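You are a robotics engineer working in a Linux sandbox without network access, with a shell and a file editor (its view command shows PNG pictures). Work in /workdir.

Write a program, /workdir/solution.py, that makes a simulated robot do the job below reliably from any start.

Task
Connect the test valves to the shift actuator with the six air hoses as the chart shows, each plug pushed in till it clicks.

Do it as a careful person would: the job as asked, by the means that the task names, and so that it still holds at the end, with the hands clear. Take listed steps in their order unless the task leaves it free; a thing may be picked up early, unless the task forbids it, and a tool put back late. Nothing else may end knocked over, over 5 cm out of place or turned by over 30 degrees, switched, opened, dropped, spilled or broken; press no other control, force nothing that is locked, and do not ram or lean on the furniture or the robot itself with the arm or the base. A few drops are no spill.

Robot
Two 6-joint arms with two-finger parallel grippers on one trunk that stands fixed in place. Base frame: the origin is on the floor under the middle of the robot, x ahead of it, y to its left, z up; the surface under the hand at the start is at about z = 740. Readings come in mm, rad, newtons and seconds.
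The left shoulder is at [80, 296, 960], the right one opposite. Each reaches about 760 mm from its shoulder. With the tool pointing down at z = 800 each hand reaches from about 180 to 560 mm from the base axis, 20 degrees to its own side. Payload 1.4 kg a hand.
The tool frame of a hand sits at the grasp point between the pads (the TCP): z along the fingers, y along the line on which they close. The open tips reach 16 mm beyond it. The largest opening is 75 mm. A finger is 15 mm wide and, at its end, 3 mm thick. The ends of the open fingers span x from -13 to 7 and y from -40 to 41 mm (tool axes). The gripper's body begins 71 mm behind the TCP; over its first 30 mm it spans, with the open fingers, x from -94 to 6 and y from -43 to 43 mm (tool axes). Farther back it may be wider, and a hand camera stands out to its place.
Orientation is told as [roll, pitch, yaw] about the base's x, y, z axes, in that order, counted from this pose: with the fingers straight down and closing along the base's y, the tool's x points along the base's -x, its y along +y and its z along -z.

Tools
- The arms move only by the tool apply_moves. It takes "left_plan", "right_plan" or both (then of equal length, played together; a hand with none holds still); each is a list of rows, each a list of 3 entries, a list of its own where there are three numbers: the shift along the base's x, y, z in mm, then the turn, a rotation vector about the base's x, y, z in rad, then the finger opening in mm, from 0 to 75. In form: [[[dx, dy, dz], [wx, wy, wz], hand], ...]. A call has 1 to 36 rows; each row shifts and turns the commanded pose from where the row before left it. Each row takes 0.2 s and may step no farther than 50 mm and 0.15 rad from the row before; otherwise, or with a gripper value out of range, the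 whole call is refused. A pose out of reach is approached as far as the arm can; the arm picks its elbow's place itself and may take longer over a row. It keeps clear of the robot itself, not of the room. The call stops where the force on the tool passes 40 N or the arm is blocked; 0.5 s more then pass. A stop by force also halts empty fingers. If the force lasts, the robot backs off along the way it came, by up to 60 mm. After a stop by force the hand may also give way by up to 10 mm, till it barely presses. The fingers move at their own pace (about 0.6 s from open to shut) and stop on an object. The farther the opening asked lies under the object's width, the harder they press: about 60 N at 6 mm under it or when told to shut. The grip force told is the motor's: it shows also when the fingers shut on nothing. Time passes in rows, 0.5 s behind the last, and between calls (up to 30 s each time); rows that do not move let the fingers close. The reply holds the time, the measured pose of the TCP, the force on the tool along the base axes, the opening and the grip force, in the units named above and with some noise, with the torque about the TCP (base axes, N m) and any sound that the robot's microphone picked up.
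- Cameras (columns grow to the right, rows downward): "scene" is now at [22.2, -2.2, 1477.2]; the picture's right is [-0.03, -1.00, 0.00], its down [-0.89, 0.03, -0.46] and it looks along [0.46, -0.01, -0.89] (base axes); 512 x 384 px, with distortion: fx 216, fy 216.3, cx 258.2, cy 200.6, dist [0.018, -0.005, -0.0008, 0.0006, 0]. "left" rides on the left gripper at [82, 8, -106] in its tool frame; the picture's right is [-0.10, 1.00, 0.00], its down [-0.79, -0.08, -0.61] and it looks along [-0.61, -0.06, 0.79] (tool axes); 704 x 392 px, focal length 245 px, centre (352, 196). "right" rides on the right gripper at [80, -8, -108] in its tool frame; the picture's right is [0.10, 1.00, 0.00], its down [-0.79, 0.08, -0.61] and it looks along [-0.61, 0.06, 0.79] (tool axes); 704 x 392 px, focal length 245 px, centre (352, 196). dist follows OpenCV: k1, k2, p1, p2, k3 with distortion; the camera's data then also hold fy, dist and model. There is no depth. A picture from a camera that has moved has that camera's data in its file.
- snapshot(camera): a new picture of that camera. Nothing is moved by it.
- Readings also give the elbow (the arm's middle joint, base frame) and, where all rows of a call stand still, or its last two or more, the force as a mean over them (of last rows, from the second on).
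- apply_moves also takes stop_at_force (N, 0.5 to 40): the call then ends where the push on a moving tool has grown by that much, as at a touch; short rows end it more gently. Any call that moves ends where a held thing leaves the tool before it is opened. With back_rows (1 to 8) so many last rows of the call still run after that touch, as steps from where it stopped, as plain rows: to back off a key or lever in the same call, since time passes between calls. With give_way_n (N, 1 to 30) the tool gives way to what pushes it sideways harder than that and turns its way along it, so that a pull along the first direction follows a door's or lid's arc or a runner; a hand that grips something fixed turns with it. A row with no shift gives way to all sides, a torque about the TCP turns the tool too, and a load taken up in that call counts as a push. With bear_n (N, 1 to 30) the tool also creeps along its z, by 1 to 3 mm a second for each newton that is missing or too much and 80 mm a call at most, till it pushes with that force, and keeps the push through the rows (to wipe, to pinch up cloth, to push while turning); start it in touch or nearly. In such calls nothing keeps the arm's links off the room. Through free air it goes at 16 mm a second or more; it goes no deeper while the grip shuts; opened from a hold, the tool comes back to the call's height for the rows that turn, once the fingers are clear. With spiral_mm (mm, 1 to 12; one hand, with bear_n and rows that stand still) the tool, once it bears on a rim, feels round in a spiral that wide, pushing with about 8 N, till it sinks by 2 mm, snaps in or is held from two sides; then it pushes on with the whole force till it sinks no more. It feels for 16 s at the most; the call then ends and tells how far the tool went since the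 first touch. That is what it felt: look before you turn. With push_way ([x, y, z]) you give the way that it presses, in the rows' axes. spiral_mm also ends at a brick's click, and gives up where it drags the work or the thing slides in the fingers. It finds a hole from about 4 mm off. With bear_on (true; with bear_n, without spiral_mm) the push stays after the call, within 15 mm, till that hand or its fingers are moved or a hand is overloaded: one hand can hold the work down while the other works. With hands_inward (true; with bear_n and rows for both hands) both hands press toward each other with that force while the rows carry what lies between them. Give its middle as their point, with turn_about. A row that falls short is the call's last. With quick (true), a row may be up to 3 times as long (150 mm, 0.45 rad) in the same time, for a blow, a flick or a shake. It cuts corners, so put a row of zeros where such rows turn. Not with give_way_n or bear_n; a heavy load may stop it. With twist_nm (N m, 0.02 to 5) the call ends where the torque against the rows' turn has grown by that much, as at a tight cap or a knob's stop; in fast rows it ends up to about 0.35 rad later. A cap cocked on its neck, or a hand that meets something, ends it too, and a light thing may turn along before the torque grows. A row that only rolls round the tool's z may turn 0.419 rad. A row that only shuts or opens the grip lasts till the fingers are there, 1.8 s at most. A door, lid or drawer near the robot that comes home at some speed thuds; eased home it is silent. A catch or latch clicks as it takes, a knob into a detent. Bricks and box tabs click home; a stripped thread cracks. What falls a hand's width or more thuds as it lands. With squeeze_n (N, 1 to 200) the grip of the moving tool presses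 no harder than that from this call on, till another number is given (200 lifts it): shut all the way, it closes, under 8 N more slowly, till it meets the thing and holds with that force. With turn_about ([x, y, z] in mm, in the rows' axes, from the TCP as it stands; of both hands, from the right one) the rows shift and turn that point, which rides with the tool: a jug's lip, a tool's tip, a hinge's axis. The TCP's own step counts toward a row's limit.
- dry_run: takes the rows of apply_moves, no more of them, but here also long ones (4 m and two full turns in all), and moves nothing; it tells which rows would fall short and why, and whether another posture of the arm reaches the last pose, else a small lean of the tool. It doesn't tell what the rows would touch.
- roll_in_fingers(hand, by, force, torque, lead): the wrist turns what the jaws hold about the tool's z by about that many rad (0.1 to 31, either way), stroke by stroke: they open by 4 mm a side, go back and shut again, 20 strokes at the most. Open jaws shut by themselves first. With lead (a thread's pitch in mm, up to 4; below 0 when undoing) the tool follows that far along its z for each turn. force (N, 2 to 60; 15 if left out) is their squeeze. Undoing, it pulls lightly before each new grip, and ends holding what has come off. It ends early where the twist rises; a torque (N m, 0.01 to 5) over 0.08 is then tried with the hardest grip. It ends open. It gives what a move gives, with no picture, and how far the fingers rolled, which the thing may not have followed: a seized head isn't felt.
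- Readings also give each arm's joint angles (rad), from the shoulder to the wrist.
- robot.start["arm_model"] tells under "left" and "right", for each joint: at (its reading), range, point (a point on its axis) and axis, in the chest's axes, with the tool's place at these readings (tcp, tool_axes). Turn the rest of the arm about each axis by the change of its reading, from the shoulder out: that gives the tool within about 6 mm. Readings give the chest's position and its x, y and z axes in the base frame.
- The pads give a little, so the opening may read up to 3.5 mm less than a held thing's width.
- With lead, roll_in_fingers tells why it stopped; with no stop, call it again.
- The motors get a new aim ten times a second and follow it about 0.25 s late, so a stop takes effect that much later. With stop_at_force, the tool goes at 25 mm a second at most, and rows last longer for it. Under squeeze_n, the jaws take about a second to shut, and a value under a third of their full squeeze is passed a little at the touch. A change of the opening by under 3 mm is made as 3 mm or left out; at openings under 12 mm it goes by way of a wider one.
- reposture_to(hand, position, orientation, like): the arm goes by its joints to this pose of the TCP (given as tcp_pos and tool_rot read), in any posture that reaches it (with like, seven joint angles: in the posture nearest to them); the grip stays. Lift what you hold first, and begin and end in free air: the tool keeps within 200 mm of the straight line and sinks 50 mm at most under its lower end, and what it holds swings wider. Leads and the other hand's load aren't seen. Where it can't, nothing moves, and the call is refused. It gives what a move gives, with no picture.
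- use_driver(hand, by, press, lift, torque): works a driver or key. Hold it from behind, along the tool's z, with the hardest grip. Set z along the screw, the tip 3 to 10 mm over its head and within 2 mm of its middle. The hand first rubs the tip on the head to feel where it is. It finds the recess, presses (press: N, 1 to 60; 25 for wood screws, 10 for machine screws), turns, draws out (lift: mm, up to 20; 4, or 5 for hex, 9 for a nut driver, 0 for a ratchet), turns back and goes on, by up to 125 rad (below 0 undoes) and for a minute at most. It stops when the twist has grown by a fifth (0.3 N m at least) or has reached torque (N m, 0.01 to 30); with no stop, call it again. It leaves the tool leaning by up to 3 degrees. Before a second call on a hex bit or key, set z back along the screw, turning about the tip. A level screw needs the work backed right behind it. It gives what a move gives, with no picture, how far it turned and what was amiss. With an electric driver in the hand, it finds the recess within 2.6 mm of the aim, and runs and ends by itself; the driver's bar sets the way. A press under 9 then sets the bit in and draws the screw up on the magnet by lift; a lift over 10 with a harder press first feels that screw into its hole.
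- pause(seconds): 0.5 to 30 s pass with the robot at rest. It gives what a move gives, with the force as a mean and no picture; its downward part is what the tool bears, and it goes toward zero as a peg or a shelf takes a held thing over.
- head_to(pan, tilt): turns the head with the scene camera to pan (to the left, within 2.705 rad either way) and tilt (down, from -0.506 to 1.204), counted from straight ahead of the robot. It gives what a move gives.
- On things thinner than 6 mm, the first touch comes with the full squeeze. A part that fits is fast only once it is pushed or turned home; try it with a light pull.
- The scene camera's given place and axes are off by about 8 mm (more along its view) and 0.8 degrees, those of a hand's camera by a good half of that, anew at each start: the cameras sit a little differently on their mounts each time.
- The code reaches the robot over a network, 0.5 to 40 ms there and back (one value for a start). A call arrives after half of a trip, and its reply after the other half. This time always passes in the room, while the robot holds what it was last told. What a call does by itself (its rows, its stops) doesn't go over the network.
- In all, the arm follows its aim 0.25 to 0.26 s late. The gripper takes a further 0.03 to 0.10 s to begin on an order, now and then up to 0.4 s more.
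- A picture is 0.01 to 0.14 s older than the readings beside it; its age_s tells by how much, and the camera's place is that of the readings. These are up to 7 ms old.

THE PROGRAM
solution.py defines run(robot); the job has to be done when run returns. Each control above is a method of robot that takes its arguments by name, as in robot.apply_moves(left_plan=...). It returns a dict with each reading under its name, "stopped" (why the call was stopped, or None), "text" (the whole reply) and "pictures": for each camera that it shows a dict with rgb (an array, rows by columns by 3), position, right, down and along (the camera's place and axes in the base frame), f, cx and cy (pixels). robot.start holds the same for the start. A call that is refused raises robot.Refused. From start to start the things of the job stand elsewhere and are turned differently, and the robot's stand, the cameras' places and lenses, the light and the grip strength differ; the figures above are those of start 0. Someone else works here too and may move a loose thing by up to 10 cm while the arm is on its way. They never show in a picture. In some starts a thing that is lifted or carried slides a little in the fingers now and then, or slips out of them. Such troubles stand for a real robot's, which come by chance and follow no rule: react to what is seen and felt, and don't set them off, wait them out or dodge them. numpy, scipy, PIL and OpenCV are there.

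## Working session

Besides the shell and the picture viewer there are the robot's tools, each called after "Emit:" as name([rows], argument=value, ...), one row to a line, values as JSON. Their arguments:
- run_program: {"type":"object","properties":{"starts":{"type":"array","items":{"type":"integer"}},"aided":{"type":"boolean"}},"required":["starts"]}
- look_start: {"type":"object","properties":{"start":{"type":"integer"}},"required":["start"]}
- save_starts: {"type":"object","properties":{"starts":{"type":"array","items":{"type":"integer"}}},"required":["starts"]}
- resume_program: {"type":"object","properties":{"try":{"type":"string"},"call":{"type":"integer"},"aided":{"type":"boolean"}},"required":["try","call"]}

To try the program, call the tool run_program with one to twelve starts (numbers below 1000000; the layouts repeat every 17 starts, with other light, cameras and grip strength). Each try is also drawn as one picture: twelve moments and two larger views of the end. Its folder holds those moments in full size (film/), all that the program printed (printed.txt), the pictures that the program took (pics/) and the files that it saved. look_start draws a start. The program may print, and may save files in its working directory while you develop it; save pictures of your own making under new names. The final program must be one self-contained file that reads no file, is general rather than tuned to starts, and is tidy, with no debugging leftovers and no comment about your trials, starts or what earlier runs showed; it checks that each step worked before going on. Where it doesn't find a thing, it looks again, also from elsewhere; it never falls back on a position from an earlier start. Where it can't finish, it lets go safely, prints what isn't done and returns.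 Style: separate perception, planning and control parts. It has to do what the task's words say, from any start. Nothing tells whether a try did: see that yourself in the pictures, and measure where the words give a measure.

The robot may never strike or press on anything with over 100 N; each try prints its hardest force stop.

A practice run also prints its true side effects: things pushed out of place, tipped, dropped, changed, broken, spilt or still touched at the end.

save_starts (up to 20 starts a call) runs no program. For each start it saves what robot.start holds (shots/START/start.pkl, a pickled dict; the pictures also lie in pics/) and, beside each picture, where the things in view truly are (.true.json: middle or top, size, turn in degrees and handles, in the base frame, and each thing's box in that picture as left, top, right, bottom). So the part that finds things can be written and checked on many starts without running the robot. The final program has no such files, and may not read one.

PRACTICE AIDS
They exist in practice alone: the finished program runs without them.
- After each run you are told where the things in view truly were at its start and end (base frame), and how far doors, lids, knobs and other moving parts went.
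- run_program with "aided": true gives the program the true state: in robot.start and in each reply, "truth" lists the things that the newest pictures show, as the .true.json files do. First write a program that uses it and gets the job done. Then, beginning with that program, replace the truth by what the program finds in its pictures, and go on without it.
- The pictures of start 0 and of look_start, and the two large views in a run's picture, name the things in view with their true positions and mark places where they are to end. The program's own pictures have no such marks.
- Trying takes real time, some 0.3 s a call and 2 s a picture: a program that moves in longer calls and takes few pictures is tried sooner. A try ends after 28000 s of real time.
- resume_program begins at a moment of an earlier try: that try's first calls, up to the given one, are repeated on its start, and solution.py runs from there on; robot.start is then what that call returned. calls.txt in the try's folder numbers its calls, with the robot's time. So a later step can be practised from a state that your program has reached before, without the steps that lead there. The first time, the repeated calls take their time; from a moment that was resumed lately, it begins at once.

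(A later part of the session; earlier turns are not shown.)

```bash
cd /workdir && cat src/d_plan.py src/e_arm.py
```

```text
# ======================================================================================
# Planning
# ======================================================================================

HOSE_LENGTH = 410.0
SEATED_X = STEM - PLUG_TIP
PUSHING_PITCH = 0.55


def seated_at(socket, roll=0.0):
    return pose(turn([roll, 0, 0]), [SEATED_X, socket, SOCKET_Z])


def ramp(value, low, high):
    return min(max((value - low) / (high - low), 0.0), 1.0)


class Grasp(NamedTuple):
    """How the fingers take a plug: raised by `pitch`, and turned from its axis by `skew`, which closing takes out."""
    pitch: float
    skew: float = 0.0
    backward: bool = False

    def tool(self, plug, back=0.0):
        """The tool pose on the plug, or `back` mm before it."""
        grip = tool_at((-2 - 13 * np.tan(self.pitch), 0, 13), self.pitch) @ pose(point=(0, 0, -back))
        return plug @ pose(turn([0, 0, self.skew + np.pi * self.backward])) @ grip


PUSHING_GRASPS = [Grasp(PUSHING_PITCH, skew) for skew in (0, 0.25, -0.25)]
CARRYING_GRASPS = [Grasp(PUSHING_PITCH), Grasp(0.3), Grasp(0.0), Grasp(0.0, backward=True)]
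CARRYING_GRASPS += [Grasp(pitch, skew) for skew in (0.25, -0.25, 0.5, -0.5) for pitch in (0.3, 0.0)]


class Place(NamedTuple):
    """Where a plug is, seen from above. A hose is a pair of places."""
    x: float
    y: float
    heading: float = 0.0
    seated: bool = False


class Move(NamedTuple):
    hose: int
    end: int
    place: Place


# Places for laying a plug aside: close before the faces, inside the bows of fitted hoses, or behind these bows.
SPARE_PLACES = [Place(-58, y) for y in range(-410, 411, 20)] + [Place(-175, y) for y in range(-360, 361, 60)]


@cache
def course(hose):
    """Points on the table along which a hose lies: a bow between its plugs that takes up its length."""
    share = np.linspace(0, 1, 48)[:, None]
    weights = np.hstack([(1 - share) ** 3, 3 * share * (1 - share) ** 2, 3 * share ** 2 * (1 - share), share ** 3])
    tails = -np.array([(np.cos(end.heading), np.sin(end.heading)) for end in hose])
    roots = np.array([end[:2] for end in hose]) + 19 * tails
    inward = (roots[::-1] - roots) * 0.25 * ramp(math.dist(*roots), 100, 300)
    bows = np.array([weights @ [roots[0], *(roots + inward + bulge * tails), roots[1]] for bulge in range(20, 300, 14)])
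    return bows[np.abs(np.linalg.norm(np.diff(bows, axis=1), axis=2).sum(1) - HOSE_LENGTH).argmin()]


@cache
def covering(hose, place):
    """From 0 to 1, how likely the hose comes down on a plug at this place."""
    return ramp(np.linalg.norm(course(hose) - place[:2], axis=1).min(), 40, 15)


@cache
def crowding(hose, place):
    """From 0 to 1, how much a hose's plugs, and its ends that stand off their sockets, hinder fingers at this place."""
    gaps = [math.dist(end[:2], place[:2]) for end in hose]
    gaps += [np.linalg.norm(part - place[:2], axis=1).min()
             for end, part in zip(hose, (course(hose)[:7], course(hose)[-7:])) if end.seated]
    return ramp(min(gaps), 38, 18)


@cache
def crossing(one, other):
    return np.linalg.norm(course(one)[::2, None] - course(other)[::2], axis=-1).min() < 14


def loose_ends(hose):
    return sum(not end.seated for end in hose)


def passes_mate(start, place, mate):
    return (start.y - mate.y) * (place.y - mate.y) < 0


class Layout(NamedTuple):
    """All hoses, and for each covered plug (hose, end, the hose on it, how likely that is)."""
    hoses: tuple
    covers: frozenset

    def settled(self, move):
        """The move's place, with the heading at which the springy hose leaves a plug lying there."""
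        if move.place.seated:
            return move.place
        offset = move.place.y - self.hoses[move.hose][1 - move.end].y
        return move.place._replace(heading=math.copysign(0.3 * round(3 * ramp(abs(offset), 70, 330)), offset))

    def _hindrance(self, number, end, place):
        """How hard it is to get the fingers round one end of a hose at this place."""
        crowded = [crowding(hose, place) for other, hose in enumerate(self.hoses) if other != number]
        return max(*crowded, ramp(math.dist(place[:2], self.hoses[number][1 - end][:2]), 45, 25))

    def after(self, move):
        """The trouble that a move makes, and the layout that follows."""
        number, end, place = move.hose, move.end, self.settled(move)
        before = self.hoses[number]
        start, mate = before[end], before[1 - end]
        span, side = math.dist(place[:2], mate[:2]), math.copysign(1, mate.y - place.y)
        trouble = 3 * self._hindrance(number, end, start)
        trouble += 3 * sum(cover[3] for cover in self.covers if cover[:2] == (number, end))
        if not place.seated:
            trouble += 1 + 3 * self._hindrance(number, end, place) + 10 * ramp(span, 330, 380)
            trouble += ramp(place.x, -60, -170) * (0.3 + 3 * ramp(abs(place.y - mate.y), 220, 100))
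        if passes_mate(start, place, mate):
            trouble += 0.4 if mate.seated else 3
        if not mate.seated:
            trouble += ramp(span, 120, 400) + ramp(span, 60, 30)
            if span > 370:
                mate = Place(-100, place.y + 355 * side, 1.3 * side)
            elif span > 220:
                mate = mate._replace(heading=0.8 * side)
        hose = (place, mate) if end == 0 else (mate, place)
        travel = ramp(math.dist(start[:2], place[:2]), 50, 250)
        covers = {cover for cover in self.covers if cover[2] != number and cover[:2] != (number, end)}
        for other, ends in enumerate(self.hoses):
            if other != number and loose_ends(ends):
                trouble += 0.15 * loose_ends(ends) ** 2 * (travel * crossing(before, ends) + crossing(hose, ends))
                covers.update((other, index, number, covering(hose, plug))
                              for index, plug in enumerate(ends) if not plug.seated and covering(hose, plug))
        return trouble, Layout(self.hoses[:number] + (hose,) + self.hoses[number + 1:], frozenset(covers))


@dataclass
class Step:
    """One plug is taken up and brought to `target`: into a socket, or else to a better place on the table."""
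    sighting: Sighting
    hand: str
    grasp: Grasp
    target: np.ndarray
    socket: float | None
    over_mate: bool
    misses: int


class Planner:
    """Finds an order in which no fitted hose comes to cover a loose plug, with few plugs laid aside first."""

    ROUNDS = 500

    def __init__(self, chart, arms):
        self.chart, self.arms = chart, arms
        self.misses, self.failures, self.plan = Counter(), Counter(), []
        self.chance = random.Random(0)

    @cache
    def _takes(self, hand, grasp, place):
        return all(self.arms[hand].reaches(grasp.tool(lying_at(place, place.heading), back)) for back in (0, 55))

    @cache
    def _roll(self, hand, socket):
        """How far this hand has to lean over to push a plug into the socket, or None if it can't."""
        rolls = (-SIDE[hand] * roll for roll in (0.0, 0.15, 0.3))
        return next((roll for roll in rolls
                     if self.arms[hand].reaches(Grasp(PUSHING_PITCH).tool(seated_at(socket, roll)), 0.95)), None)

    @cache
    def _grasp(self, hand, start, place):
        """How awkward a move is for this hand, and the grasp for it."""
        across = 0.002 * max(0, -SIDE[hand] * start.y, -SIDE[hand] * place.y)
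        if not place.seated:
            for grasp in CARRYING_GRASPS:
                if self._takes(hand, grasp, start) and self._takes(hand, grasp._replace(skew=0.0), place):
                    return across + abs(grasp.skew), grasp
        elif self._roll(hand, place.y) is not None:
            for grasp in PUSHING_GRASPS:
                if self._takes(hand, grasp, start):
                    return across + 2 * abs(grasp.skew) + 1.5 * abs(self._roll(hand, place.y)), grasp
        return 20.0, None

    def _hand(self, start, place):
        """How awkward a move is for the better hand, and that hand."""
        return min((self._grasp(hand, start, place)[0] + 0.6 * place.seated * self.failures[hand, place.y], hand)
                   for hand in HANDS)

    def _cost(self, layout, plan, limit, known):
        """The trouble that a whole plan makes; counting ends once it passes `limit`."""
        cost = 0.8 * ramp(self.misses[plan[0].hose], 0, 2)
        for move in plan:
            if (layout, move) not in known:
                start = layout.hoses[move.hose][move.end]
                trouble, result = layout.after(move)
                known[layout, move] = np.inf if start.seated else trouble + self._hand(start, layout.settled(move))[0], result
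            trouble, layout = known[layout, move]
            cost += trouble
            if cost > limit:
                break
        return cost

    def _varied(self, plan):
        """The plan with one move put elsewhere, a plug laid aside more, less or differently, or two ends swapped."""
        plan, choose, kind = list(plan), self.chance.choice, self.chance.random()
        index = choose(range(len(plan)))
        move = plan[index]
        if kind < 0.35:
            plan.insert(choose(range(len(plan))), plan.pop(index))
        elif kind < 0.45:
            own = [other for other in plan if other.hose == move.hose]
            plan = [other for other in plan if other.hose != move.hose]
            if kind < 0.4 and len({other.end for other in own}) == 2:
                own = [other._replace(end=1 - other.end) for other in own if other.place.seated]
                self.chance.shuffle(own)
            index = choose((index, choose(range(len(plan) + 1))))
            plan[index:index] = own
        elif move.place.seated:
            plan.insert(choose(range(index + 1)), move._replace(place=choose(SPARE_PLACES)))
        else:
            plan[index:index + 1] = [move._replace(place=choose(SPARE_PLACES))] * (kind < 0.8)
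        return plan

    def _improved(self, layout, plan):
        """The cheapest plan that is met with while this one is varied, at first freely, then more and more strictly."""
        known = {}
        best = cost, plan = self._cost(layout, plan, np.inf, known), plan
        for slack in np.geomspace(0.6, 0.05, self.ROUNDS * len(plan)):
            trial, limit = self._varied(plan), cost + slack * self.chance.expovariate(1)
            if (trial_cost := self._cost(layout, trial, limit, known)) < limit:
                cost, plan = trial_cost, trial
                best = min(best, (cost, plan))
        return best

    def _survey(self, loose, seated):
        """The layout, the sighting for each loose (hose, end), and the moves that bring these straight to sockets."""
        hoses, sightings, moves = [], {}, []
        for number, (colour, sockets) in enumerate(self.chart.items()):
            own = sorted((sighting for sighting in loose if sighting.colour == colour), key=lambda s: -s.plug[1, 3])
            free = [y for y in sockets if y not in seated]
            if len(own) == 1:
                free.sort(key=lambda y: abs(y - own[0].plug[1, 3]))
            places = {y: Place(SEATED_X, y, 0, True) for y in sockets}
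            for y, sighting in zip(free, own):
                moves.append(Move(number, sockets.index(y), places[y]))
                sightings[moves[-1][:2]] = sighting
                places[y] = Place(*sighting.plug[:2, 3].round().tolist(), round(heading_of(sighting.plug), 2))
            places.update({y: Place(-250, places[sum(sockets) - y].y + math.copysign(80, y)) for y in free[len(own):]})
            hoses.append(tuple(places.values()))
        covers = frozenset((*end, list(self.chart).index(sighting.cover.colour), 1.0)
                           for end, sighting in sightings.items() if sighting.cover)
        return Layout(tuple(hoses), covers), sightings, moves

    def next_step(self, loose, seated):
        """The first step of the best plan for these loose plugs, or None if there is none."""
        layout, sightings, direct = self._survey(loose, seated)
        if not direct:
            return None
        direct.sort(key=lambda move: abs(move.place.y - layout.hoses[move.hose][move.end].y))
        kept = [move if move[:2] in sightings else move._replace(end=1 - move.end) for move in self.plan]
        fits = {move.place for move in kept if move.place.seated} == {move.place for move in direct}
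        cost, self.plan = self._improved(layout, kept if fits else direct)
        note("plan", float(cost), " ".join(f"{list(self.chart)[n][0].upper()}{'lr'[e]}{'' if p.seated else '~' if p.x > -100 else '_'}{p.y:.0f}" for n, e, p in self.plan))  #dev
        for move in self.plan:
            hose, place = layout.hoses[move.hose], layout.settled(move)
            hand = self._hand(hose[move.end], place)[1]
            grasp = self._grasp(hand, hose[move.end], place)[1]
            if grasp:
                self.move = move
                target = seated_at(place.y, self._roll(hand, place.y)) if place.seated else lying_at(place, place.heading)
                return Step(sightings[move[:2]], hand, grasp, target, place.y if place.seated else None,
                            passes_mate(hose[move.end], place, hose[1 - move.end]), self.misses[move.hose])
        return None

    def record(self, step, worked):
        if worked:
            self.plan.remove(self.move)
            self.misses[self.move.hose] = 0
        else:
            self.misses[self.move.hose] += 1
            self.failures[step.hand, step.socket] += 1

# ======================================================================================
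# Control
# ======================================================================================

class Linkage:
    """Forward and inverse kinematics of one arm."""

    JOINTS = [0, 1, 3, 4, 5, 6]

    def __init__(self, model, chest):
        self.rest, self.limits, points, axes = (np.array(model[key], float)[self.JOINTS]
                                                for key in ("at", "range", "point", "axis"))
        self.points = carry(chest, points)
        self.axes = np.array([chest[:3, :3] @ unit(axis) for axis in axes])
        self.tool = chest @ pose(Rotation.from_matrix(np.array(model["tool_axes"]).T).as_matrix(), model["tcp"])

    def _links(self, joints):
        links = [np.eye(4)]
        for point, axis, angle in zip(self.points, self.axes, joints - self.rest):
            rotation = turn(axis * angle)
            links.append(links[-1] @ pose(rotation, point - rotation @ point))
        return links

    def forward(self, joints):
        return self._links(joints)[-1] @ self.tool

    def jacobian(self, joints):
        links = self._links(joints)
        axes = np.array([link[:3, :3] @ axis for link, axis in zip(links, self.axes)])
        points = np.array([carry(link, point) for link, point in zip(links, self.points)])
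        return np.vstack([np.cross(axes, (links[-1] @ self.tool)[:3, 3] - points).T, axes.T])

    def solve(self, tool, start):
        """The joints near `start` that give this tool pose, or None."""
        joints, weights = np.array(start, float), np.repeat([0.004, 1.0], 3)
        for _ in range(40):
            error = step_between(self.forward(joints), tool) * weights
            if np.abs(error).max() < 2e-5:
                return joints
            slopes = self.jacobian(joints) * weights[:, None]
            change = np.linalg.solve(slopes.T @ slopes + 1e-5 * np.eye(6), slopes.T @ error)
            joints += change / max(1.0, np.abs(change).max() / 0.35)
        return None

    def room(self, joints):
        """How far the joints are from the nearest end of their ranges."""
        return np.min([joints - self.limits[:, 0], self.limits[:, 1] - joints])

    def within(self, joints):
        return np.clip(joints, self.limits[:, 0] + 0.06, self.limits[:, 1] - 0.06)


class Calibration:
    """Learns from fixes on the socket faces where a hand's camera truly is at given joint readings."""

    SPREAD = np.r_[[0.035] * 6, 15, 15, 3, 0.03, [1.0] * 3, [0.008] * 3]
    SCATTER = np.diag(np.repeat([0.8, 0.003], 3) ** 2)

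    def __init__(self, linkage, rig, mount):
        self.linkage, self.rough_rig, self.rough_mount = linkage, rig, mount
        self.views, self.rest = [], np.zeros(6)
        self._use(np.zeros(16))

    def _use(self, values):
        self.values, self.offsets = values, values[:6]
        self.base = inverse(nudged(self.rough_rig, np.r_[values[6:9], 0, 0, values[9]]))
        self.mount = nudged(self.rough_mount, values[10:])

    def _modelled(self, joints):
        return self.base @ self.linkage.forward(joints + self.offsets)

    def tool(self, joints):
        return nudged(self._modelled(joints), self.rest)

    def joints_for(self, tool, near):
        joints = self.linkage.solve(inverse(self.base) @ nudged(tool, -self.rest), near + self.offsets)
        return None if joints is None else joints - self.offsets

    def learn(self, joints, fix):
        """Refits the model, with this fix in the place of older ones from nearly the same posture."""
        scatter = np.linalg.inv(fix.information + np.diag(np.repeat([30.0, 0.2], 3) ** -2)) + self.SCATTER
        self.views = [view for view in self.views if np.abs(view[0] - joints).max() > 0.15][-15:]
        self.views.append((joints, fix.camera, np.linalg.cholesky(np.linalg.inv(scatter)).T))

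        def misfit(values):
            self._use(values)
            return np.concatenate([weight @ step_between(self._modelled(at) @ self.mount, camera)
                                   for at, camera, weight in self.views])

        self._use(robust_fit(misfit, self.values, self.SPREAD, 3.0, np.zeros(16), 4)[0])

    def follow(self, joints, fix):
        """Takes up what the model leaves over at this posture."""
        self.rest = step_between(self._modelled(joints), fix.camera @ inverse(self.mount))


class Halted(Exception):
    """A move was stopped before its end or could not be planned."""


class Arm:
    """One arm with its gripper and camera. Tool poses are true ones, in the rig's frame."""

    STIFFNESS = np.array([80, 80, 80, 10, 10, 10]) * 1e3
    FRICTION = np.array([7, 21, 14, 16, 10.5, 8.5]) * 1e-3

    def __init__(self, robot, hand, rig, tracker):
        start = robot.start
        self.robot, self.hand, self.tracker = robot, hand, tracker
        self.linkage = Linkage(start["arm_model"][hand], pose(np.array(start["chest axes"]).T, start["chest position"]))
        self.calibration = Calibration(self.linkage, rig, nominal_mount(hand))
        self.aim = self._read(start)
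        self.opening, self.leaning, self.clicks, self.fix = 75.0, np.zeros(6), 0, None

    @property
    def tool(self):
        return self.calibration.tool(self.joints)

    def _read(self, reply):
        axes = Rotation.from_euler("xyz", reply[self.hand + "_tool_rot"]).as_matrix() @ TOOL_DOWN
        reading = pose(axes, reply[self.hand + "_tcp_pos"])
        joints = np.array(reply[self.hand + "_joint angles"])[Linkage.JOINTS]
        exact = self.linkage.solve(reading, joints)
        self.joints = joints if exact is None else exact
        self.width = reply[self.hand + "_gripper_width"]
        self.force = np.array(reply[self.hand + "_ft_force"])
        return reading

    def _send(self, aims):
        """Leads the commanded pose through these poses, one row each."""
        rows = []
        for aim in aims:
            step = step_between(self.aim, aim)
            count = int(max(np.linalg.norm(step[:3]) / 49, np.linalg.norm(step[3:]) / 0.148)) + 1
            rows += [[(step[:3] / count).tolist(), (step[3:] / count).tolist(), float(self.opening)]] * count
            self.aim = aim
        for first in range(0, len(rows), 36):
            reply = self.robot.apply_moves(**{self.hand + "_plan": rows[first:first + 36]})
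            reading = self._read(reply)
            self.clicks += "snap" in reply["text"]
            LOG.append(("go", self.hand, self.aim, self.joints, reply))  #dev
            if reply["stopped"]:
                self.aim, self.leaning = reading, np.zeros(6)
                raise Halted(reply["stopped"])

    def reaches(self, tool, bend=0.6):
        """Whether the arm gets to this pose with room in its joints, its elbow bent this much,
        and the hand and its camera clear of the robot's body."""
        point, camera = carry(inverse(self.calibration.base) @ tool, [(0, 0, 0), self.calibration.mount[:3, 3]])
        if point[0] < 240 or camera[0] < 200 and camera[2] < 877:
            return False
        joints = self.calibration.joints_for(tool, self.linkage.rest)
        return joints is not None and self.linkage.room(joints) > 0.08 and joints[2] > bend

    def _joints_for(self, tool):
        joints = self.calibration.joints_for(tool, self.joints)
        if joints is None:
            raise Halted("a pose is out of reach")
        return self.linkage.within(joints)

    def _aim_at(self, joints, before):
        """The joint aims that bring the joints from `before` to these readings against their friction."""
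        self.leaning = np.clip(self.leaning + (joints - before) / 0.0015, -1, 1)
        return joints + self.leaning * self.FRICTION

    def _travel(self, way, free):
        """Leads the joints through these readings. After a free move, the commanded pose is reckoned anew
        from where they came to rest, which takes up any load."""
        way = np.array([self.joints, *way])
        aims = [self._aim_at(joints, before) for before, joints in zip(way, way[1:])]
        self._send([self.linkage.forward(aim) for aim in aims + aims[-1:]])
        if free:
            lag = aims[-1] - self.joints
            steady = (self.leaning * np.diff(way[-6:], axis=0) > 0).all(0)
            LOG.append(("land", self.hand, way[-1], self.joints, way[0], steady, self.leaning, lag))  #dev
            lag = np.clip(lag + 0.6 * steady * (self.leaning * self.FRICTION - lag), -1.2 * self.FRICTION, 1.2 * self.FRICTION)
            self.leaning = np.clip(lag / self.FRICTION, -1, 1)
            self.aim = self.linkage.forward(self.joints + lag)

    def move(self, *tools, pace=40.0, free=True):
        """Goes straight from pose to pose, `pace` mm a row, easing out. `free` tells that nothing is to be touched."""
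        way, start = [self.joints], self.tool
        for tool in tools:
            step = step_between(start, tool)
            length = max(np.linalg.norm(step[:3]), 300 * np.linalg.norm(step[3:]), 0.1)
            left, stride = [0.0], 1.5 if tool is tools[-1] else pace
            while left[0] + stride < length:
                left, stride = [left[0] + stride, *left], min(2.4 * stride, pace)
            for distance in left:
                joints = self.calibration.joints_for(nudged(start, (1 - distance / length) * step), way[-1])
                if joints is not None:
                    way.append(self.linkage.within(joints))
            start = tool
        if joints is None:
            raise Halted("a pose is out of reach")
        self._travel(way[1:], free)

    def approach(self, tool, direction):
        """Comes to a pose by a short run-up in which every joint moves, so that its friction is known."""
        goal = self._joints_for(tool)
        run = goal - self._joints_for(shifted(tool, *(-6 * direction)))
        run = np.copysign(np.maximum(np.abs(run), 0.5 * self.FRICTION), run)
        self._travel([goal - share * run for share in (1, 1, 0.7, 0.45, 0.25, 0.1, 0)], True)
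        note("approach", step_between(self.tool, tool)[:3], (goal - self.joints) * 1e3)  #dev

    def press(self, tool, at, forces):
        """Aims so far beyond this pose that the point `at` pushes along x with one force after the other."""
        joints = self._joints_for(tool)
        wrench = np.r_[1, 0, 0, np.cross(at - tool[:3, 3], [1, 0, 0])]
        give = self.linkage.jacobian(joints + self.calibration.offsets).T @ wrench / self.STIFFNESS
        aim = self._aim_at(joints, self.joints)
        self._send([self.linkage.forward(self.linkage.within(aim + force * give)) for force in forces])

    def grip(self, opening):
        self.opening = opening
        self._send([self.aim] * 3)

    def look(self, learn=True, fix=True):
        """Takes a picture, and sets the arm's own pose right by the socket faces where they show."""
        reply = self.robot.snapshot(camera=self.hand)
        picture, calibration = Picture(reply["pictures"][self.hand]), self.calibration
        expected = self.tool @ calibration.mount
        self.fix = fix = self.tracker.locate(picture, expected, len(calibration.views) >= 3) if fix else None
        if fix:
            if learn:
                calibration.learn(self.joints, fix)
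            calibration.follow(self.joints, fix)
        LOG.append(("snap", self.hand, reply, self.joints, expected, fix, self.tool @ calibration.mount, calibration.mount))  #dev
        self.truth = reply.get("truth")  #dev
        note("look", len(LOG), fix and (fix.marks, step_between(expected, fix.camera) * DEG))  #dev
        return PlugSight(picture, self.tool @ calibration.mount)
```

```bash
cd /workdir && cat src/f_hand.py src/g_job.py; cat dev/devhead.py dev/build.py dev/base.py
```

```text
class Hand(Arm):
    """An arm that handles plugs. `held` is the pose of the plug in its fingers, in the tool frame."""

    OPEN = 25.0
    LOOKOUTS = (((-210, 270, 265), 0.15), ((-130, 160, 225), 0.05), ((-170, 450, 245), 0.1))
    TRIES = ((0, 0), (0, 0.6), (0, -1.0), (1.1, 0.5), (-1.1, 0.5), (0, 1.8))

    def __init__(self, robot, hand, rig, tracker):
        super().__init__(robot, hand, rig, tracker)
        self.colour, self.held, self.gripped = None, None, None

    @property
    def plug(self):
        return self.tool @ self.held

    def go_to_lookout(self, number):
        point, pitch = self.LOOKOUTS[number]
        lookout = tool_at(np.multiply(point, (1, SIDE[self.hand], 1)), pitch)
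        if apart(self.tool, lookout) > 25:
            self.move(lookout, pace=48)

    def calibrate(self):
        """Looks at the socket faces from several sides to learn where the hand truly is."""
        side, pictures = SIDE[self.hand], []
        for point, pitch, yaw in (((-115, 190, 190), 0.15, 0), ((-65, 250, 130), 0.6, -0.3), ((-65, 120, 120), 0.6, 0.1)):
            self.move(tool_at(np.multiply(point, (1, side, 1)), pitch, yaw * side))
            pictures.append(self.look().picture)
        mount = find_mount(self.hand, pictures)
        if mount is not None:
            self.calibration.rough_mount = mount
        self.look()

    def _find_again(self, sighting, grasp):
        """The plug as seen from close above it."""
        above = grasp._replace(pitch=min(grasp.pitch, 0.25)).tool(sighting.plug)
        views = (shifted(above, y=SIDE[self.hand] * aside, z=77) for aside in (0, 40, 80))
        self.move(next(filter(self.reaches, views), grasp.tool(sighting.plug, 55)), pace=48)
        seen = self.look().find_lying(sighting.colour, sighting.plug[:3, 3])
        nearest = min(seen, key=lambda other: apart(other.plug, sighting.plug), default=None)
        if nearest is None or apart(nearest.plug, sighting.plug) > 25:
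            raise Halted("the plug is no longer where it was")
        note("hover", float(nearest.score), "cover", nearest.cover, step_between(sighting.plug, nearest.plug) * DEG, self.error(sighting.colour, nearest.plug))  #dev
        return nearest

    def _aim_at_plug(self, sighting, grasp):
        """The plug as seen from right before the fingers, which tells its height beside them best."""
        score, plug = self.look(fix=self.fix is not None).close_up(sighting.colour, sighting.plug, (8, 9))
        note("near", float(score), step_between(sighting.plug, plug) * DEG, self.error(sighting.colour, plug), "tool", step_between(grasp.tool(plug, 26), self.tool) * DEG)  #dev
        return shifted(sighting.plug, *step_between(sighting.plug, plug)[:3]) if score > 0.45 else sighting.plug

    def _descend(self, plug, grasp, sweep):
        """Takes the open fingers down to the plug. With `sweep` they come down so many mm ahead of their place
        and slide along the plug, which pushes a hose off it."""
        grip, landing = grasp.tool(plug), grasp.tool(plug @ pose(point=(sweep, 0, 0)))
        way = [landing @ pose(point=(0, 0, -back)) for back in ((26, 14, 0) if sweep else (14, 0))]
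        self.move(*way, *[grip] * bool(sweep), pace=8)
        if self.tool[2, 3] > grip[2, 3] + 1.5:
            self.move(grip, free=False)
        note("down", sweep, step_between(np.eye(4), inverse(grip) @ self.tool) * DEG)  #dev
        if self.tool[2, 3] > grip[2, 3] + 5:
            raise Halted("something is in the fingers' way")

    def pick(self, sighting, grasp, misses):
        """Takes a plug up. After misses the fingers come down before or behind it in turn."""
        self.opening = self.OPEN + 16 * abs(grasp.skew)
        sighting = self._find_again(sighting, grasp)
        self.move(grasp.tool(sighting.plug, 55), grasp.tool(sighting.plug, 26), pace=20)
        plug = self._aim_at_plug(sighting, grasp) if grasp.pitch and not sighting.cover else sighting.plug
        sweeps = (0, 22, -22) if not sighting.cover else (22, -22) if sighting.cover.at < 2 else (-22, 22)
        sweep = sweeps[misses % len(sweeps)]
        self._descend(plug, grasp, sweep)
        self.grip(0)
        note("width", self.width)  #dev
        if not 13 < self.width < 16.5:
            raise Halted("the fingers did not close on the plug alone")
        self.colour = sighting.colour
        self.held = self.gripped = self._centred(inverse(self.tool) @ plug)
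        if sweep < 0:
            self.move(self._holding(self.plug @ pose(point=(-25, 0, 3))), pace=12, free=False)

    @staticmethod
    def _centred(held):
        """The pose that closed fingers give a plug: midway between them and square to their faces."""
        axis = unit(held[:3, 0] * [1, 0, 1])
        across = np.array([0, np.sign(held[1, 1]), 0])
        return pose(np.array([axis, across, np.cross(axis, across)]).T, held[:3, 3] * [1, 0, 1])

    def _watch(self, learn=True):
        """Looks how the plug sits in the fingers and returns where its tip is."""
        sight = self.look(learn)
        score, plug = sight.close_up(self.colour, self.tool @ self.gripped, (6, 12))
        note("held", float(score), "tip", carry(plug, [31, 0, 0]), "axis", plug[1:3, 0] * 57.3, "grip", (inverse(plug) @ self.tool)[:3, 3], self.error(self.colour, plug), "F", self.force, self.width, self.clicks)  #dev
        if self.width < 13 or score < 0.4:
            raise Halted("the plug has slipped in the fingers")
        self.held = inverse(self.tool) @ plug
        return carry(plug, [PLUG_TIP, 0, 0])

    def _holding(self, plug):
        """The tool pose that gives the held plug this pose, rolled as the fingers have it."""
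        axis = self.held[:3, 0]
        across = unit([0, np.sign(self.held[1, 1]), 0] - axis * axis[1] * np.sign(self.held[1, 1]))
        return plug @ inverse(pose(np.array([axis, across, np.cross(axis, across)]).T, self.held[:3, 3]))

    def _carry(self, end, over_mate=False):
        """Brings the plug to a pose from above. It goes low, so that its hose lifts no other one,
        but high over the other end of its own hose, which else would loop."""
        start, height = self.plug, 170 if over_mate else 66
        step = step_between(start, end)
        way = [nudged(start, share * step) for share in (0, 0.45, 0.9)]
        for plug, z in zip(way, (height, height, min(height, 110))):
            plug[:3, 3] = min(plug[0, 3], -65), plug[1, 3], z
        self.move(*map(self._holding, [*way, end]), pace=28)

    def lay_down(self, spot, over_mate=False):
        self._carry(shifted(spot, z=12), over_mate)
        self.move(self._holding(shifted(spot, z=2)), pace=8, free=False)
        self.let_go()

    def let_go(self):
        self.grip(self.OPEN + 3)
        self.held = None
        self.move(shifted(self.tool, x=-20 if self.tool[0, 3] > -100 else 0, z=60), pace=25)

    def _enter(self, seat, offset):
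        """Leads the tip along the camera's line of sight to the hole, where an error in depth does no harm,
        and pushes lightly. Tells whether the stem has gone in."""
        touching = shifted(seat, -STEM, *offset)
        hole = carry(touching, [PLUG_TIP, 0, 0])
        sight = unit(hole - (self._holding(touching) @ self.calibration.mount)[:3, 3])
        for _ in range(3):
            self.approach(self._holding(shifted(touching, *(-4.5 * sight))), sight)
            miss = np.cross(hole - self._watch(), sight)
            if np.linalg.norm(miss) < 1.3:
                break
        self.move(*(self._holding(shifted(touching, *way)) for way in (sight, 1.5 * sight + [3, 0, 0])), pace=2, free=False)
        note("touch", offset, miss, carry(self.plug, [31, 0, 0]))  #dev
        self.press(self._holding(shifted(seat, -3)), hole, (3, 6, 8, 8))
        return self._watch(False)[0] > 4.5

    def _push_home(self, seat, tilt):
        """Pushes firmly and eases off again, with the plug's tail raised by `tilt`. Tells whether it clicked."""
        hole = carry(seat, [PLUG_TIP - STEM, 0, 0])
        tool = self._holding(shifted(seat, -2) @ pose(turn([0, tilt, 0]), (0, 0, tilt * (PLUG_TIP - STEM))))
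        with suppress(Halted):
            self.press(tool, hole, (12, 16, 19, 22, 24, 26, 26, 22, 18, 14, 10, 5, 0))
        note("pushed", tilt, self.force, self.clicks)  #dev
        self._watch(False)  #dev
        return self.clicks > 0

    def plug_in(self, seat, over_mate):
        self._carry(shifted(seat, x=-STEM - 16, z=8), over_mate)
        self._watch()
        tilts = [0.0, 0.04, -0.04]
        for offset in self.TRIES:
            if self._enter(seat, offset):
                if any(self._push_home(seat, tilt) for tilt in tilts):
                    return self.let_go()
                break
        self.move(self._holding(shifted(seat, x=-STEM - 8)), pace=4, free=False)
        raise Halted("the plug did not go in")

    def error(self, colour, plug):  #dev
        true = true_plugs(self.truth, colour)  #dev
        return step_between(min(true, key=lambda t: apart(t, plug)), plug) * DEG if true else None  #dev


class Job:
    """The whole task: look, plan one step, do it, and look again."""

    def __init__(self, robot):
        self.robot, self.seated = robot, set()
        rig, tracker = pose(point=(515, 0, TABLE_Z)), FaceTracker()
        self.hands = {hand: Hand(robot, hand, rig, tracker) for hand in HANDS}
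        self.chart = {colour: (VALVES[i + 1], PORTS[port]) for i, (colour, port) in
                      enumerate(zip(COLOURS, ("SPLIT A", "GEAR A", "SPLIT B", "RANGE A", "RANGE B", "GEAR B")))}
        self.planner = Planner(self.chart, self.hands)

    def prepare(self):
        self.hands["right"].go_to_lookout(0)
        for hand in self.hands.values():
            hand.calibrate()
            hand.go_to_lookout(0)

    def _sightings(self, hand):
        sight = hand.look()
        eye = sight.camera[:3, 3]
        seats = [seated_at(y)[:3, 3] for y in self.seated]
        shadows = [lying_at(eye + (seat - eye) * (eye[2] - PLUG_RADIUS) / (eye[2] - seat[2]), 0) for seat in seats]
        return [sighting for colour, ends in self.chart.items() if not self.seated >= set(ends)
                for sighting in sight.find_lying(colour)
                if all(apart(sighting.plug, shadow) > 15 for shadow in shadows)]

    def loose_plugs(self):
        """The plugs on the table, looked for from one place after the other till all are found."""
        sightings = []
        for lookout in range(len(Hand.LOOKOUTS)):
            for hand in self.hands.values():
                hand.go_to_lookout(lookout)
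            sightings = distinct(sightings + [s for hand in self.hands.values() for s in self._sightings(hand)])
            loose = [sighting for colour, sockets in self.chart.items()
                     for sighting in [s for s in sightings if s.colour == colour][:len(set(sockets) - self.seated)]]
            note("loose", lookout, [(s.colour, s.plug[:2, 3].round().astype(int).tolist(), round(heading_of(s.plug) * 57.3), round(float(s.score), 2), s.cover and s.cover.colour) for s in sightings])  #dev
            if sum(sighting.score > 0.4 for sighting in loose) + len(self.seated) == 2 * len(self.chart):
                break
        return loose

    def _make_room(self, step):
        """Takes the idle hand out of the way where the working one comes over to its side."""
        idle = self.hands[next(hand for hand in HANDS if hand != step.hand)]
        nearest = max(SIDE[idle.hand] * place[1, 3] for place in (step.sighting.plug, step.target))
        if abs(idle.tool[1, 3]) - nearest < 270:
            idle.go_to_lookout(-1)

    def _do(self, step):
        hand = self.hands[step.hand]
        self._make_room(step)
        hand.clicks = 0
        hand.pick(step.sighting, step.grasp, step.misses)
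        if step.socket is None:
            hand.lay_down(step.target, step.over_mate)
        else:
            hand.plug_in(step.target, step.over_mate)
            self.seated.add(step.socket)

    def _recover(self, step):
        hand = self.hands[step.hand]
        for _ in range(3):
            try:
                if hand.held is not None and hand.width > 10 and not hand.clicks:
                    return hand.lay_down(step.sighting.plug, step.over_mate)
                return hand.let_go()
            except Halted as trouble:
                note("TROUBLE again", trouble)  #dev
                hand.held = None

    def work(self):
        for _ in range(24):
            if len(self.seated) == 2 * len(self.chart):
                break
            step = self.planner.next_step(self.loose_plugs(), self.seated)
            if step is None:
                break
            note("STEP", step.hand, step.sighting.colour, step.sighting.plug[:2, 3], step.socket, step.target[:2, 3], tuple(step.grasp))  #dev
            LOG.append(("step", step.hand, step.sighting.colour, step.sighting.plug, step.socket, step.target))  #dev
            try:
                self._do(step)
                self.planner.record(step, True)
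            except Halted as trouble:
                note("TROUBLE", trouble)  #dev
                self.planner.record(step, False)
                self._recover(step)
            self.hands[step.hand].go_to_lookout(0)
        self.hands["left"].look(), self.hands["right"].look()  #dev
        print(len(self.seated), "seated", dict(+self.planner.failures))  #dev


def run(robot):
    job = Job(robot)
    try:
        job.prepare()
        job.work()
    finally:
        dump(robot)  #dev
import pickle as _pickle, time as _time
np.set_printoptions(suppress=True, linewidth=220, precision=1)
LOG = []
NOTES = []
DEG = np.array([1, 1, 1, 57.3, 57.3, 57.3])
def note(*a):
    t = next((l[4]["time_s"] for l in reversed(LOG) if l[0] == "go"), 0)
    NOTES.append("%6.1f " % t + " ".join("%.2f" % x if isinstance(x, float) else str(x) for x in a))
def dump(robot):
    open("notes.txt", "w").write("\n".join(NOTES) + "\n")
    import dataclasses
    out = []
    for l in LOG:
        l = [dataclasses.asdict(x) if dataclasses.is_dataclass(x) else x for x in l]
        if l[0] == "snap":
            l[2] = dict(l[2], pictures={k: dict(p, rgb=cv2.imencode(".png", np.ascontiguousarray(p["rgb"]))[1]) for k, p in l[2]["pictures"].items()})
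        out.append(l)
    _pickle.dump((robot.start, out), open("log.pkl", "wb"))
def extra(text):
    return [l for l in text.split("\n") if not l.startswith(("left", "right", "chest", "head", "time", "stops so"))]
def true_plugs(truth,col): return [pose(turn([0,0,np.radians(t['yaw']+90)])@turn([0,np.radians(90-t['tilt']),0]),np.array(t['centre'])-[515,0,740])@pose(point=(-10,0,0)) for t in truth or () if t['name']==col+' hose plug']
import sys,glob,re
# build.py final | dev [extra files]
mode=sys.argv[1]; parts=[open(f).read() for f in sorted(glob.glob('/workdir/src/*.py'))]
if mode=='dev': parts.insert(1,open('/workdir/dev/devhead.py').read()); parts+=[open(f).read() for f in sys.argv[2:]]
s=''.join(parts)
if mode=='final': s=''.join(l for l in s.splitlines(True) if not l.rstrip().endswith('#dev'))
open('/workdir/solution.py','w').write(s); compile(s,'solution.py','exec'); print(len(s.splitlines()),'lines')
import pickle,json,time,glob,sys,os
for _f in sorted(glob.glob('/workdir/src/*.py')): exec(open(_f).read())
exec(open('/workdir/dev/devhead.py').read())
RIG0=pose(point=(515,0,740))
def load(f):
    j=json.load(open(f[:-4]+'.json')); j['rgb']=cv2.imread(f)[...,::-1]; return Picture(j)
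def draw(pic,px,col=(255,0,255),r=30,s=6,c=None,im=None):
    c=np.round(px.mean(0) if c is None else c).astype(int)
    if im is None: im=cv2.resize(cv2.getRectSubPix(pic.rgb[...,::-1].copy(),(2*r+1,2*r+1),(float(c[0]),float(c[1]))),None,fx=s,fy=s,interpolation=cv2.INTER_CUBIC)
    for p in px: cv2.circle(im,tuple(int(v) for v in np.round((p-c+r+.5)*s-.5)),1,col,-1)
    return im
def tile(ims,cols,out,flip=True):
    ims=[i[::-1,::-1] if flip else i for i in ims]
    while len(ims)%cols: ims.append(ims[0]*0)
    cv2.imwrite(out,np.vstack([np.hstack(ims[i:i+cols]) for i in range(0,len(ims),cols)]))

def read_log(run):
    st,log=pickle.load(open(f'/workdir/runs/{run}/log.pkl','rb')); return st,log
def pic_of(l):
    p=list(l[2]['pictures'].values())[0]; return Picture(dict(p,rgb=cv2.imdecode(p['rgb'],1)))
```

```bash
cd /workdir && grep -n -E "STEP|TROUBLE|plan " runs/026_start5/notes.txt | cut -c1-200 | head -90
```

```text
12:  23.3 plan 6.02 Yr-211 Yl~-170 Wl90 Wr-249 Bl250 Gl210 Br-51 Gr-131 Rr170 Rl-89 Yl130 Ol-169 Or50
13:  23.3 STEP right yellow [ -93.6 -235.4] -211.00 [ -17. -211.] (0.55, 0, False)
79: 117.4 plan 5.24 Wl90 Yl~-170 Bl250 Gr-131 Wr-249 Br~10 Gl210 Br-51 Yl130 Ol-169 Rr170 Rl-89 Or50
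80: 117.4 STEP left white [-104.5   89. ] 90.00 [-17.  90.] (0.55, 0, False)
101: 157.8 plan 6.32 Gr-131 Wr-249 Bl250 Br_0 Gl210 Br-51 Yl130 Ol-169 Or50 Rr170 Rl-89
102: 157.8 STEP right green [ -73.5 -113.6] -131.00 [ -17. -131.] (0.55, 0, False)
129: 197.6 plan 6.13 Bl250 Wr-249 Br~10 Gl210 Br-51 Rr170 Yl130 Rl-89 Ol-169 Or50
130: 197.6 STEP left blue [-113.7  214.3] 250.00 [-17. 250.] (0.55, 0, False)
154: 237.5 plan 6.13 Wr-249 Br~10 Gl210 Br-51 Rr170 Rl-89 Yl130 Ol-169 Or50
155: 237.5 STEP right white [-119.7   10.8] -249.00 [ -17. -249.] (0.55, 0, False)
182: 281.7 plan 8.41 Gl210 Br-51 Rr170 Yl130 Rl-89 Ol-169 Or50
183: 281.7 STEP left green [-78.9 -33.2] 210.00 [-17. 210.] (0.55, 0, False)
210: 325.8 plan 7.66 Br-51 Rr170 Yl130 Ol-169 Rl-89 Or50
211: 325.8 STEP right blue [-77.9  86.2] -51.00 [-17. -51.] (0.55, 0, False)
218: 345.4 TROUBLE the fingers did not close on the plug alone
222: 354.4 plan 13.59 Rr170 Br-51 Rl-89 Yl130 Ol-169 Or50
223: 354.4 STEP left red [-61.9 288.7] 170.00 [-17. 170.] (0.55, 0, False)
247: 390.6 plan 10.25 Rr-89 Br-51 Yl130 Ol-169 Or50
248: 390.6 STEP left red [-27.9 356.3] -89.00 [-17. -89.] (0.55, 0, False)
269: 433.2 plan 9.54 Br-51 Yl130 Ol-169 Or50
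270: 433.2 STEP left blue [-61.7 102.2] -51.00 [-17. -51.] (0.55, 0, False)
276: 451.9 TROUBLE something is in the fingers' way
280: 461.7 plan 11.39 Yl~10 Br-51 Yl130 Ol-169 Or50
281: 461.7 STEP right yellow [ -97.2 -155.1] None [-58.  10.] (0.55, 0.0, False)
289: 494.3 plan 11.62 Yl~10 Br-51 Yl130 Ol-169 Or50
290: 494.3 STEP left yellow [-62.    2.4] None [-58.  10.] (0.55, 0.0, False)
300: 518.7 plan 10.99 Ol-169 Br-51 Yl130 Or50
301: 518.7 STEP right orange [-109.2 -278.6] -169.00 [ -17. -169.] (0.55, 0, False)
325: 552.2 plan 5.36 Br-51 Yl130 Ol50
326: 552.2 STEP left blue [-49.7  95.9] -51.00 [-17. -51.] (0.55, 0, False)
335: 575.8 TROUBLE the plug has slipped in the fingers
339: 585.5 plan 5.26 Ol50 Br-51 Yl130
340: 585.5 STEP right orange [ -80.6 -349.3] 50.00 [-17.  50.] (0.55, 0, False)
361: 626.8 plan 5.87 Br-51 Yl130
362: 626.8 STEP right blue [-51.7  90.7] -51.00 [-17. -51.] (0.55, 0, False)
368: 642.5 TROUBLE something is in the fingers' way
375: 659.3 plan 5.71 Yl130 Br-51
376: 659.3 STEP left yellow [-52.   14.8] 130.00 [-17. 130.] (0.55, 0, False)
436: 730.7 TROUBLE the plug did not go in
440: 745.1 plan 7.27 Yl130 Br-51
441: 745.1 STEP left yellow [-45.6  22.3] 130.00 [-17. 130.] (0.55, 0, False)
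468: 783.0 TROUBLE the plug did not go in
475: 804.3 plan 8.25 Br-51 Yl130
476: 804.3 STEP left blue [-40.2  76.9] -51.00 [-17. -51.] (0.55, 0, False)
481: 822.4 TROUBLE the fingers did not close on the plug alone
488: 838.2 plan 11.05 Br-51 Yl130
489: 838.2 STEP right blue [-37.5  76.8] -51.00 [-17. -51.] (0.55, 0, False)
494: 855.1 TROUBLE the fingers did not close on the plug alone
498: 865.4 plan 8.65 Br-51 Yl130
499: 865.4 STEP left blue [-22.8  83.3] -51.00 [-17. -51.] (0.55, 0, False)
503: 882.6 TROUBLE something is in the fingers' way
507: 891.2 plan 11.57 Br-51 Yl130
508: 891.2 STEP right blue [-22.2  79.7] -51.00 [-17. -51.] (0.55, 0, False)
513: 906.9 TROUBLE the fingers did not close on the plug alone
517: 916.3 plan 11.96 Yl130 Br-51
518: 916.3 STEP right yellow [-34.9  24.4] 130.00 [-17. 130.] (0.55, 0, False)
545: 960.1 TROUBLE the plug did not go in
552: 981.7 plan 12.89 Yl130 Br-51
553: 981.7 STEP left yellow [-34.3  26.9] 130.00 [-17. 130.] (0.55, 0, False)
580:1019.6 TROUBLE the plug did not go in
```

```bash
cd /workdir && grep -n -E "STEP|TROUBLE|plan " runs/026_start9/notes.txt | cut -c1-200 | head -90; ls runs/026_start9 runs/026_start9/pics | head -30
```

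```text
12:  23.0 plan 5.53 Bl250 Wl90 Wr-249 Gr-131 Gl210 Rr-89 Br-51 Rl170 Yr-211 Yl~10 Yl130 Ol-169 Or50
13:  23.0 STEP left blue [-55.2 227.4] 250.00 [-17. 250.] (0.55, 0, False)
37:  77.0 plan 4.93 Wl90 Wr-249 Gr-131 Gl210 Rr-89 Br-51 Rl170 Yr-211 Yl~10 Yl130 Ol-169 Or50
38:  77.0 STEP left white [-114.3   83.9] 90.00 [-17.  90.] (0.55, 0, False)
62: 115.4 plan 4.86 Wr-249 Gr-131 Gl210 Rr-89 Br-51 Rl170 Yr-211 Yl~10 Yl130 Ol-169 Or50
63: 115.4 STEP right white [-130.7    5.5] -249.00 [ -17. -249.] (0.55, 0, False)
84: 154.8 plan 4.25 Gr-131 Gl210 Rr-89 Br-51 Rl170 Yr-211 Yl~10 Yl130 Ol-169 Or50
85: 154.8 STEP right green [ -62.5 -107. ] -131.00 [ -17. -131.] (0.55, 0, False)
109: 188.9 plan 4.25 Gl210 Rr-89 Br-51 Rl170 Yr-211 Yl~10 Yl130 Ol-169 Or50
110: 188.9 STEP left green [-51.9 -27.8] 210.00 [-17. 210.] (0.55, 0, False)
137: 230.3 plan 3.88 Rr-89 Yr-211 Br-51 Rl170 Yl~10 Yl130 Ol-169 Or50
138: 230.3 STEP right red [-124.1  187.9] -89.00 [-17. -89.] (0.55, 0, False)
165: 273.3 plan 2.13 Br-51 Rl170 Yr-211 Yl~10 Yl130 Ol-169 Or50
166: 273.3 STEP left blue [-26.2 143.5] -51.00 [-17. -51.] (0.55, 0, False)
187: 311.9 plan 2.43 Rl170 Yr-211 Yl~10 Yl130 Ol-169 Or50
188: 311.9 STEP left red [-180.5  233.4] 170.00 [-17. 170.] (0.55, -0.25, False)
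242: 375.6 plan 1.93 Yr-211 Yl~10 Yl130 Ol-169 Or50
243: 375.6 STEP right yellow [-135.  -216.6] -211.00 [ -17. -211.] (0.55, 0, False)
267: 407.1 plan 1.76 Yl~10 Yl130 Ol-169 Or50
268: 407.1 STEP right yellow [-169. -144.] None [-58.  10.] (0.55, 0.0, False)
278: 436.3 plan 0.74 Yl130 Ol-169 Or50
279: 436.3 STEP left yellow [-53.   6.] 130.00 [-17. 130.] (0.55, 0, False)
351: 514.3 TROUBLE the plug did not go in
355: 526.3 plan 1.70 Ol-169 Yl130 Or50
356: 526.3 STEP right orange [ -77.8 -274.1] -169.00 [ -17. -169.] (0.55, 0, False)
392: 569.6 plan 1.71 Yl130 Ol50
393: 569.6 STEP left yellow [-51.7   9.7] 130.00 [-17. 130.] (0.55, 0, False)
420: 605.2 TROUBLE the plug did not go in
424: 616.5 plan 2.40 Ol50 Yl130
425: 616.5 STEP right orange [ -57.4 -348. ] 50.00 [-17.  50.] (0.55, 0, False)
449: 660.6 plan 4.29 Yl_60 Yl130
450: 660.6 STEP left yellow [-61.4  13. ] None [-175.   60.] (0.0, 0.0, True)
458: 701.1 plan 2.50 Yl_60 Yl130
459: 701.1 STEP left yellow [-164.1   57.6] None [-175.   60.] (0.0, 0.0, False)
467: 724.3 plan 2.50 Yl_60 Yl130
468: 724.3 STEP left yellow [-164.    61.9] None [-175.   60.] (0.0, 0.0, False)
476: 747.2 plan 2.50 Yl_60 Yl130
477: 747.2 STEP left yellow [-162.8   59.6] None [-175.   60.] (0.0, 0.0, False)
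485: 770.4 plan 1.70 Yl130
486: 770.4 STEP left yellow [-163.4   65.1] 130.00 [-17. 130.] (0.55, -0.25, False)
549: 841.1 TROUBLE the plug did not go in
553: 855.1 plan 3.50 Yl_60 Yl130
554: 855.1 STEP left yellow [-154.1   76.9] None [-175.   60.] (0.0, 0.0, True)
562: 885.9 plan 1.80 Yl130
563: 885.9 STEP left yellow [-158.6   63.7] 130.00 [-17. 130.] (0.55, 0, False)
593: 925.9 TROUBLE the plug did not go in
597: 941.1 plan 3.30 Yl130
598: 941.1 STEP left yellow [-159.    93.7] 130.00 [-17. 130.] (0.55, 0.25, False)
605: 958.1 TROUBLE the fingers did not close on the plug alone
609: 968.7 plan 3.80 Yl130
610: 968.7 STEP left yellow [-190.3   53.7] 130.00 [-17. 130.] (0.55, 0, False)
637:1020.6 TROUBLE the plug did not go in
641:1039.3 plan 5.70 Yl_60 Yl130
642:1039.3 STEP left yellow [-188.3   51.3] None [-175.   60.] (0.0, 0.0, True)
runs/026_start9:
calls.txt
film
film.png
log.pkl
notes.txt
pics
printed.txt
solution.py

runs/026_start9/pics:
000_left.json
000_left.png
000_right.json
000_right.png
000_scene.json
000_scene.png
003_left.json
003_left.png
006_left.json
006_left.png
008_left.json
008_left.png
009_left.json
009_left.png
013_right.json
013_right.png
015_right.json
015_right.png
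018_right.json
```

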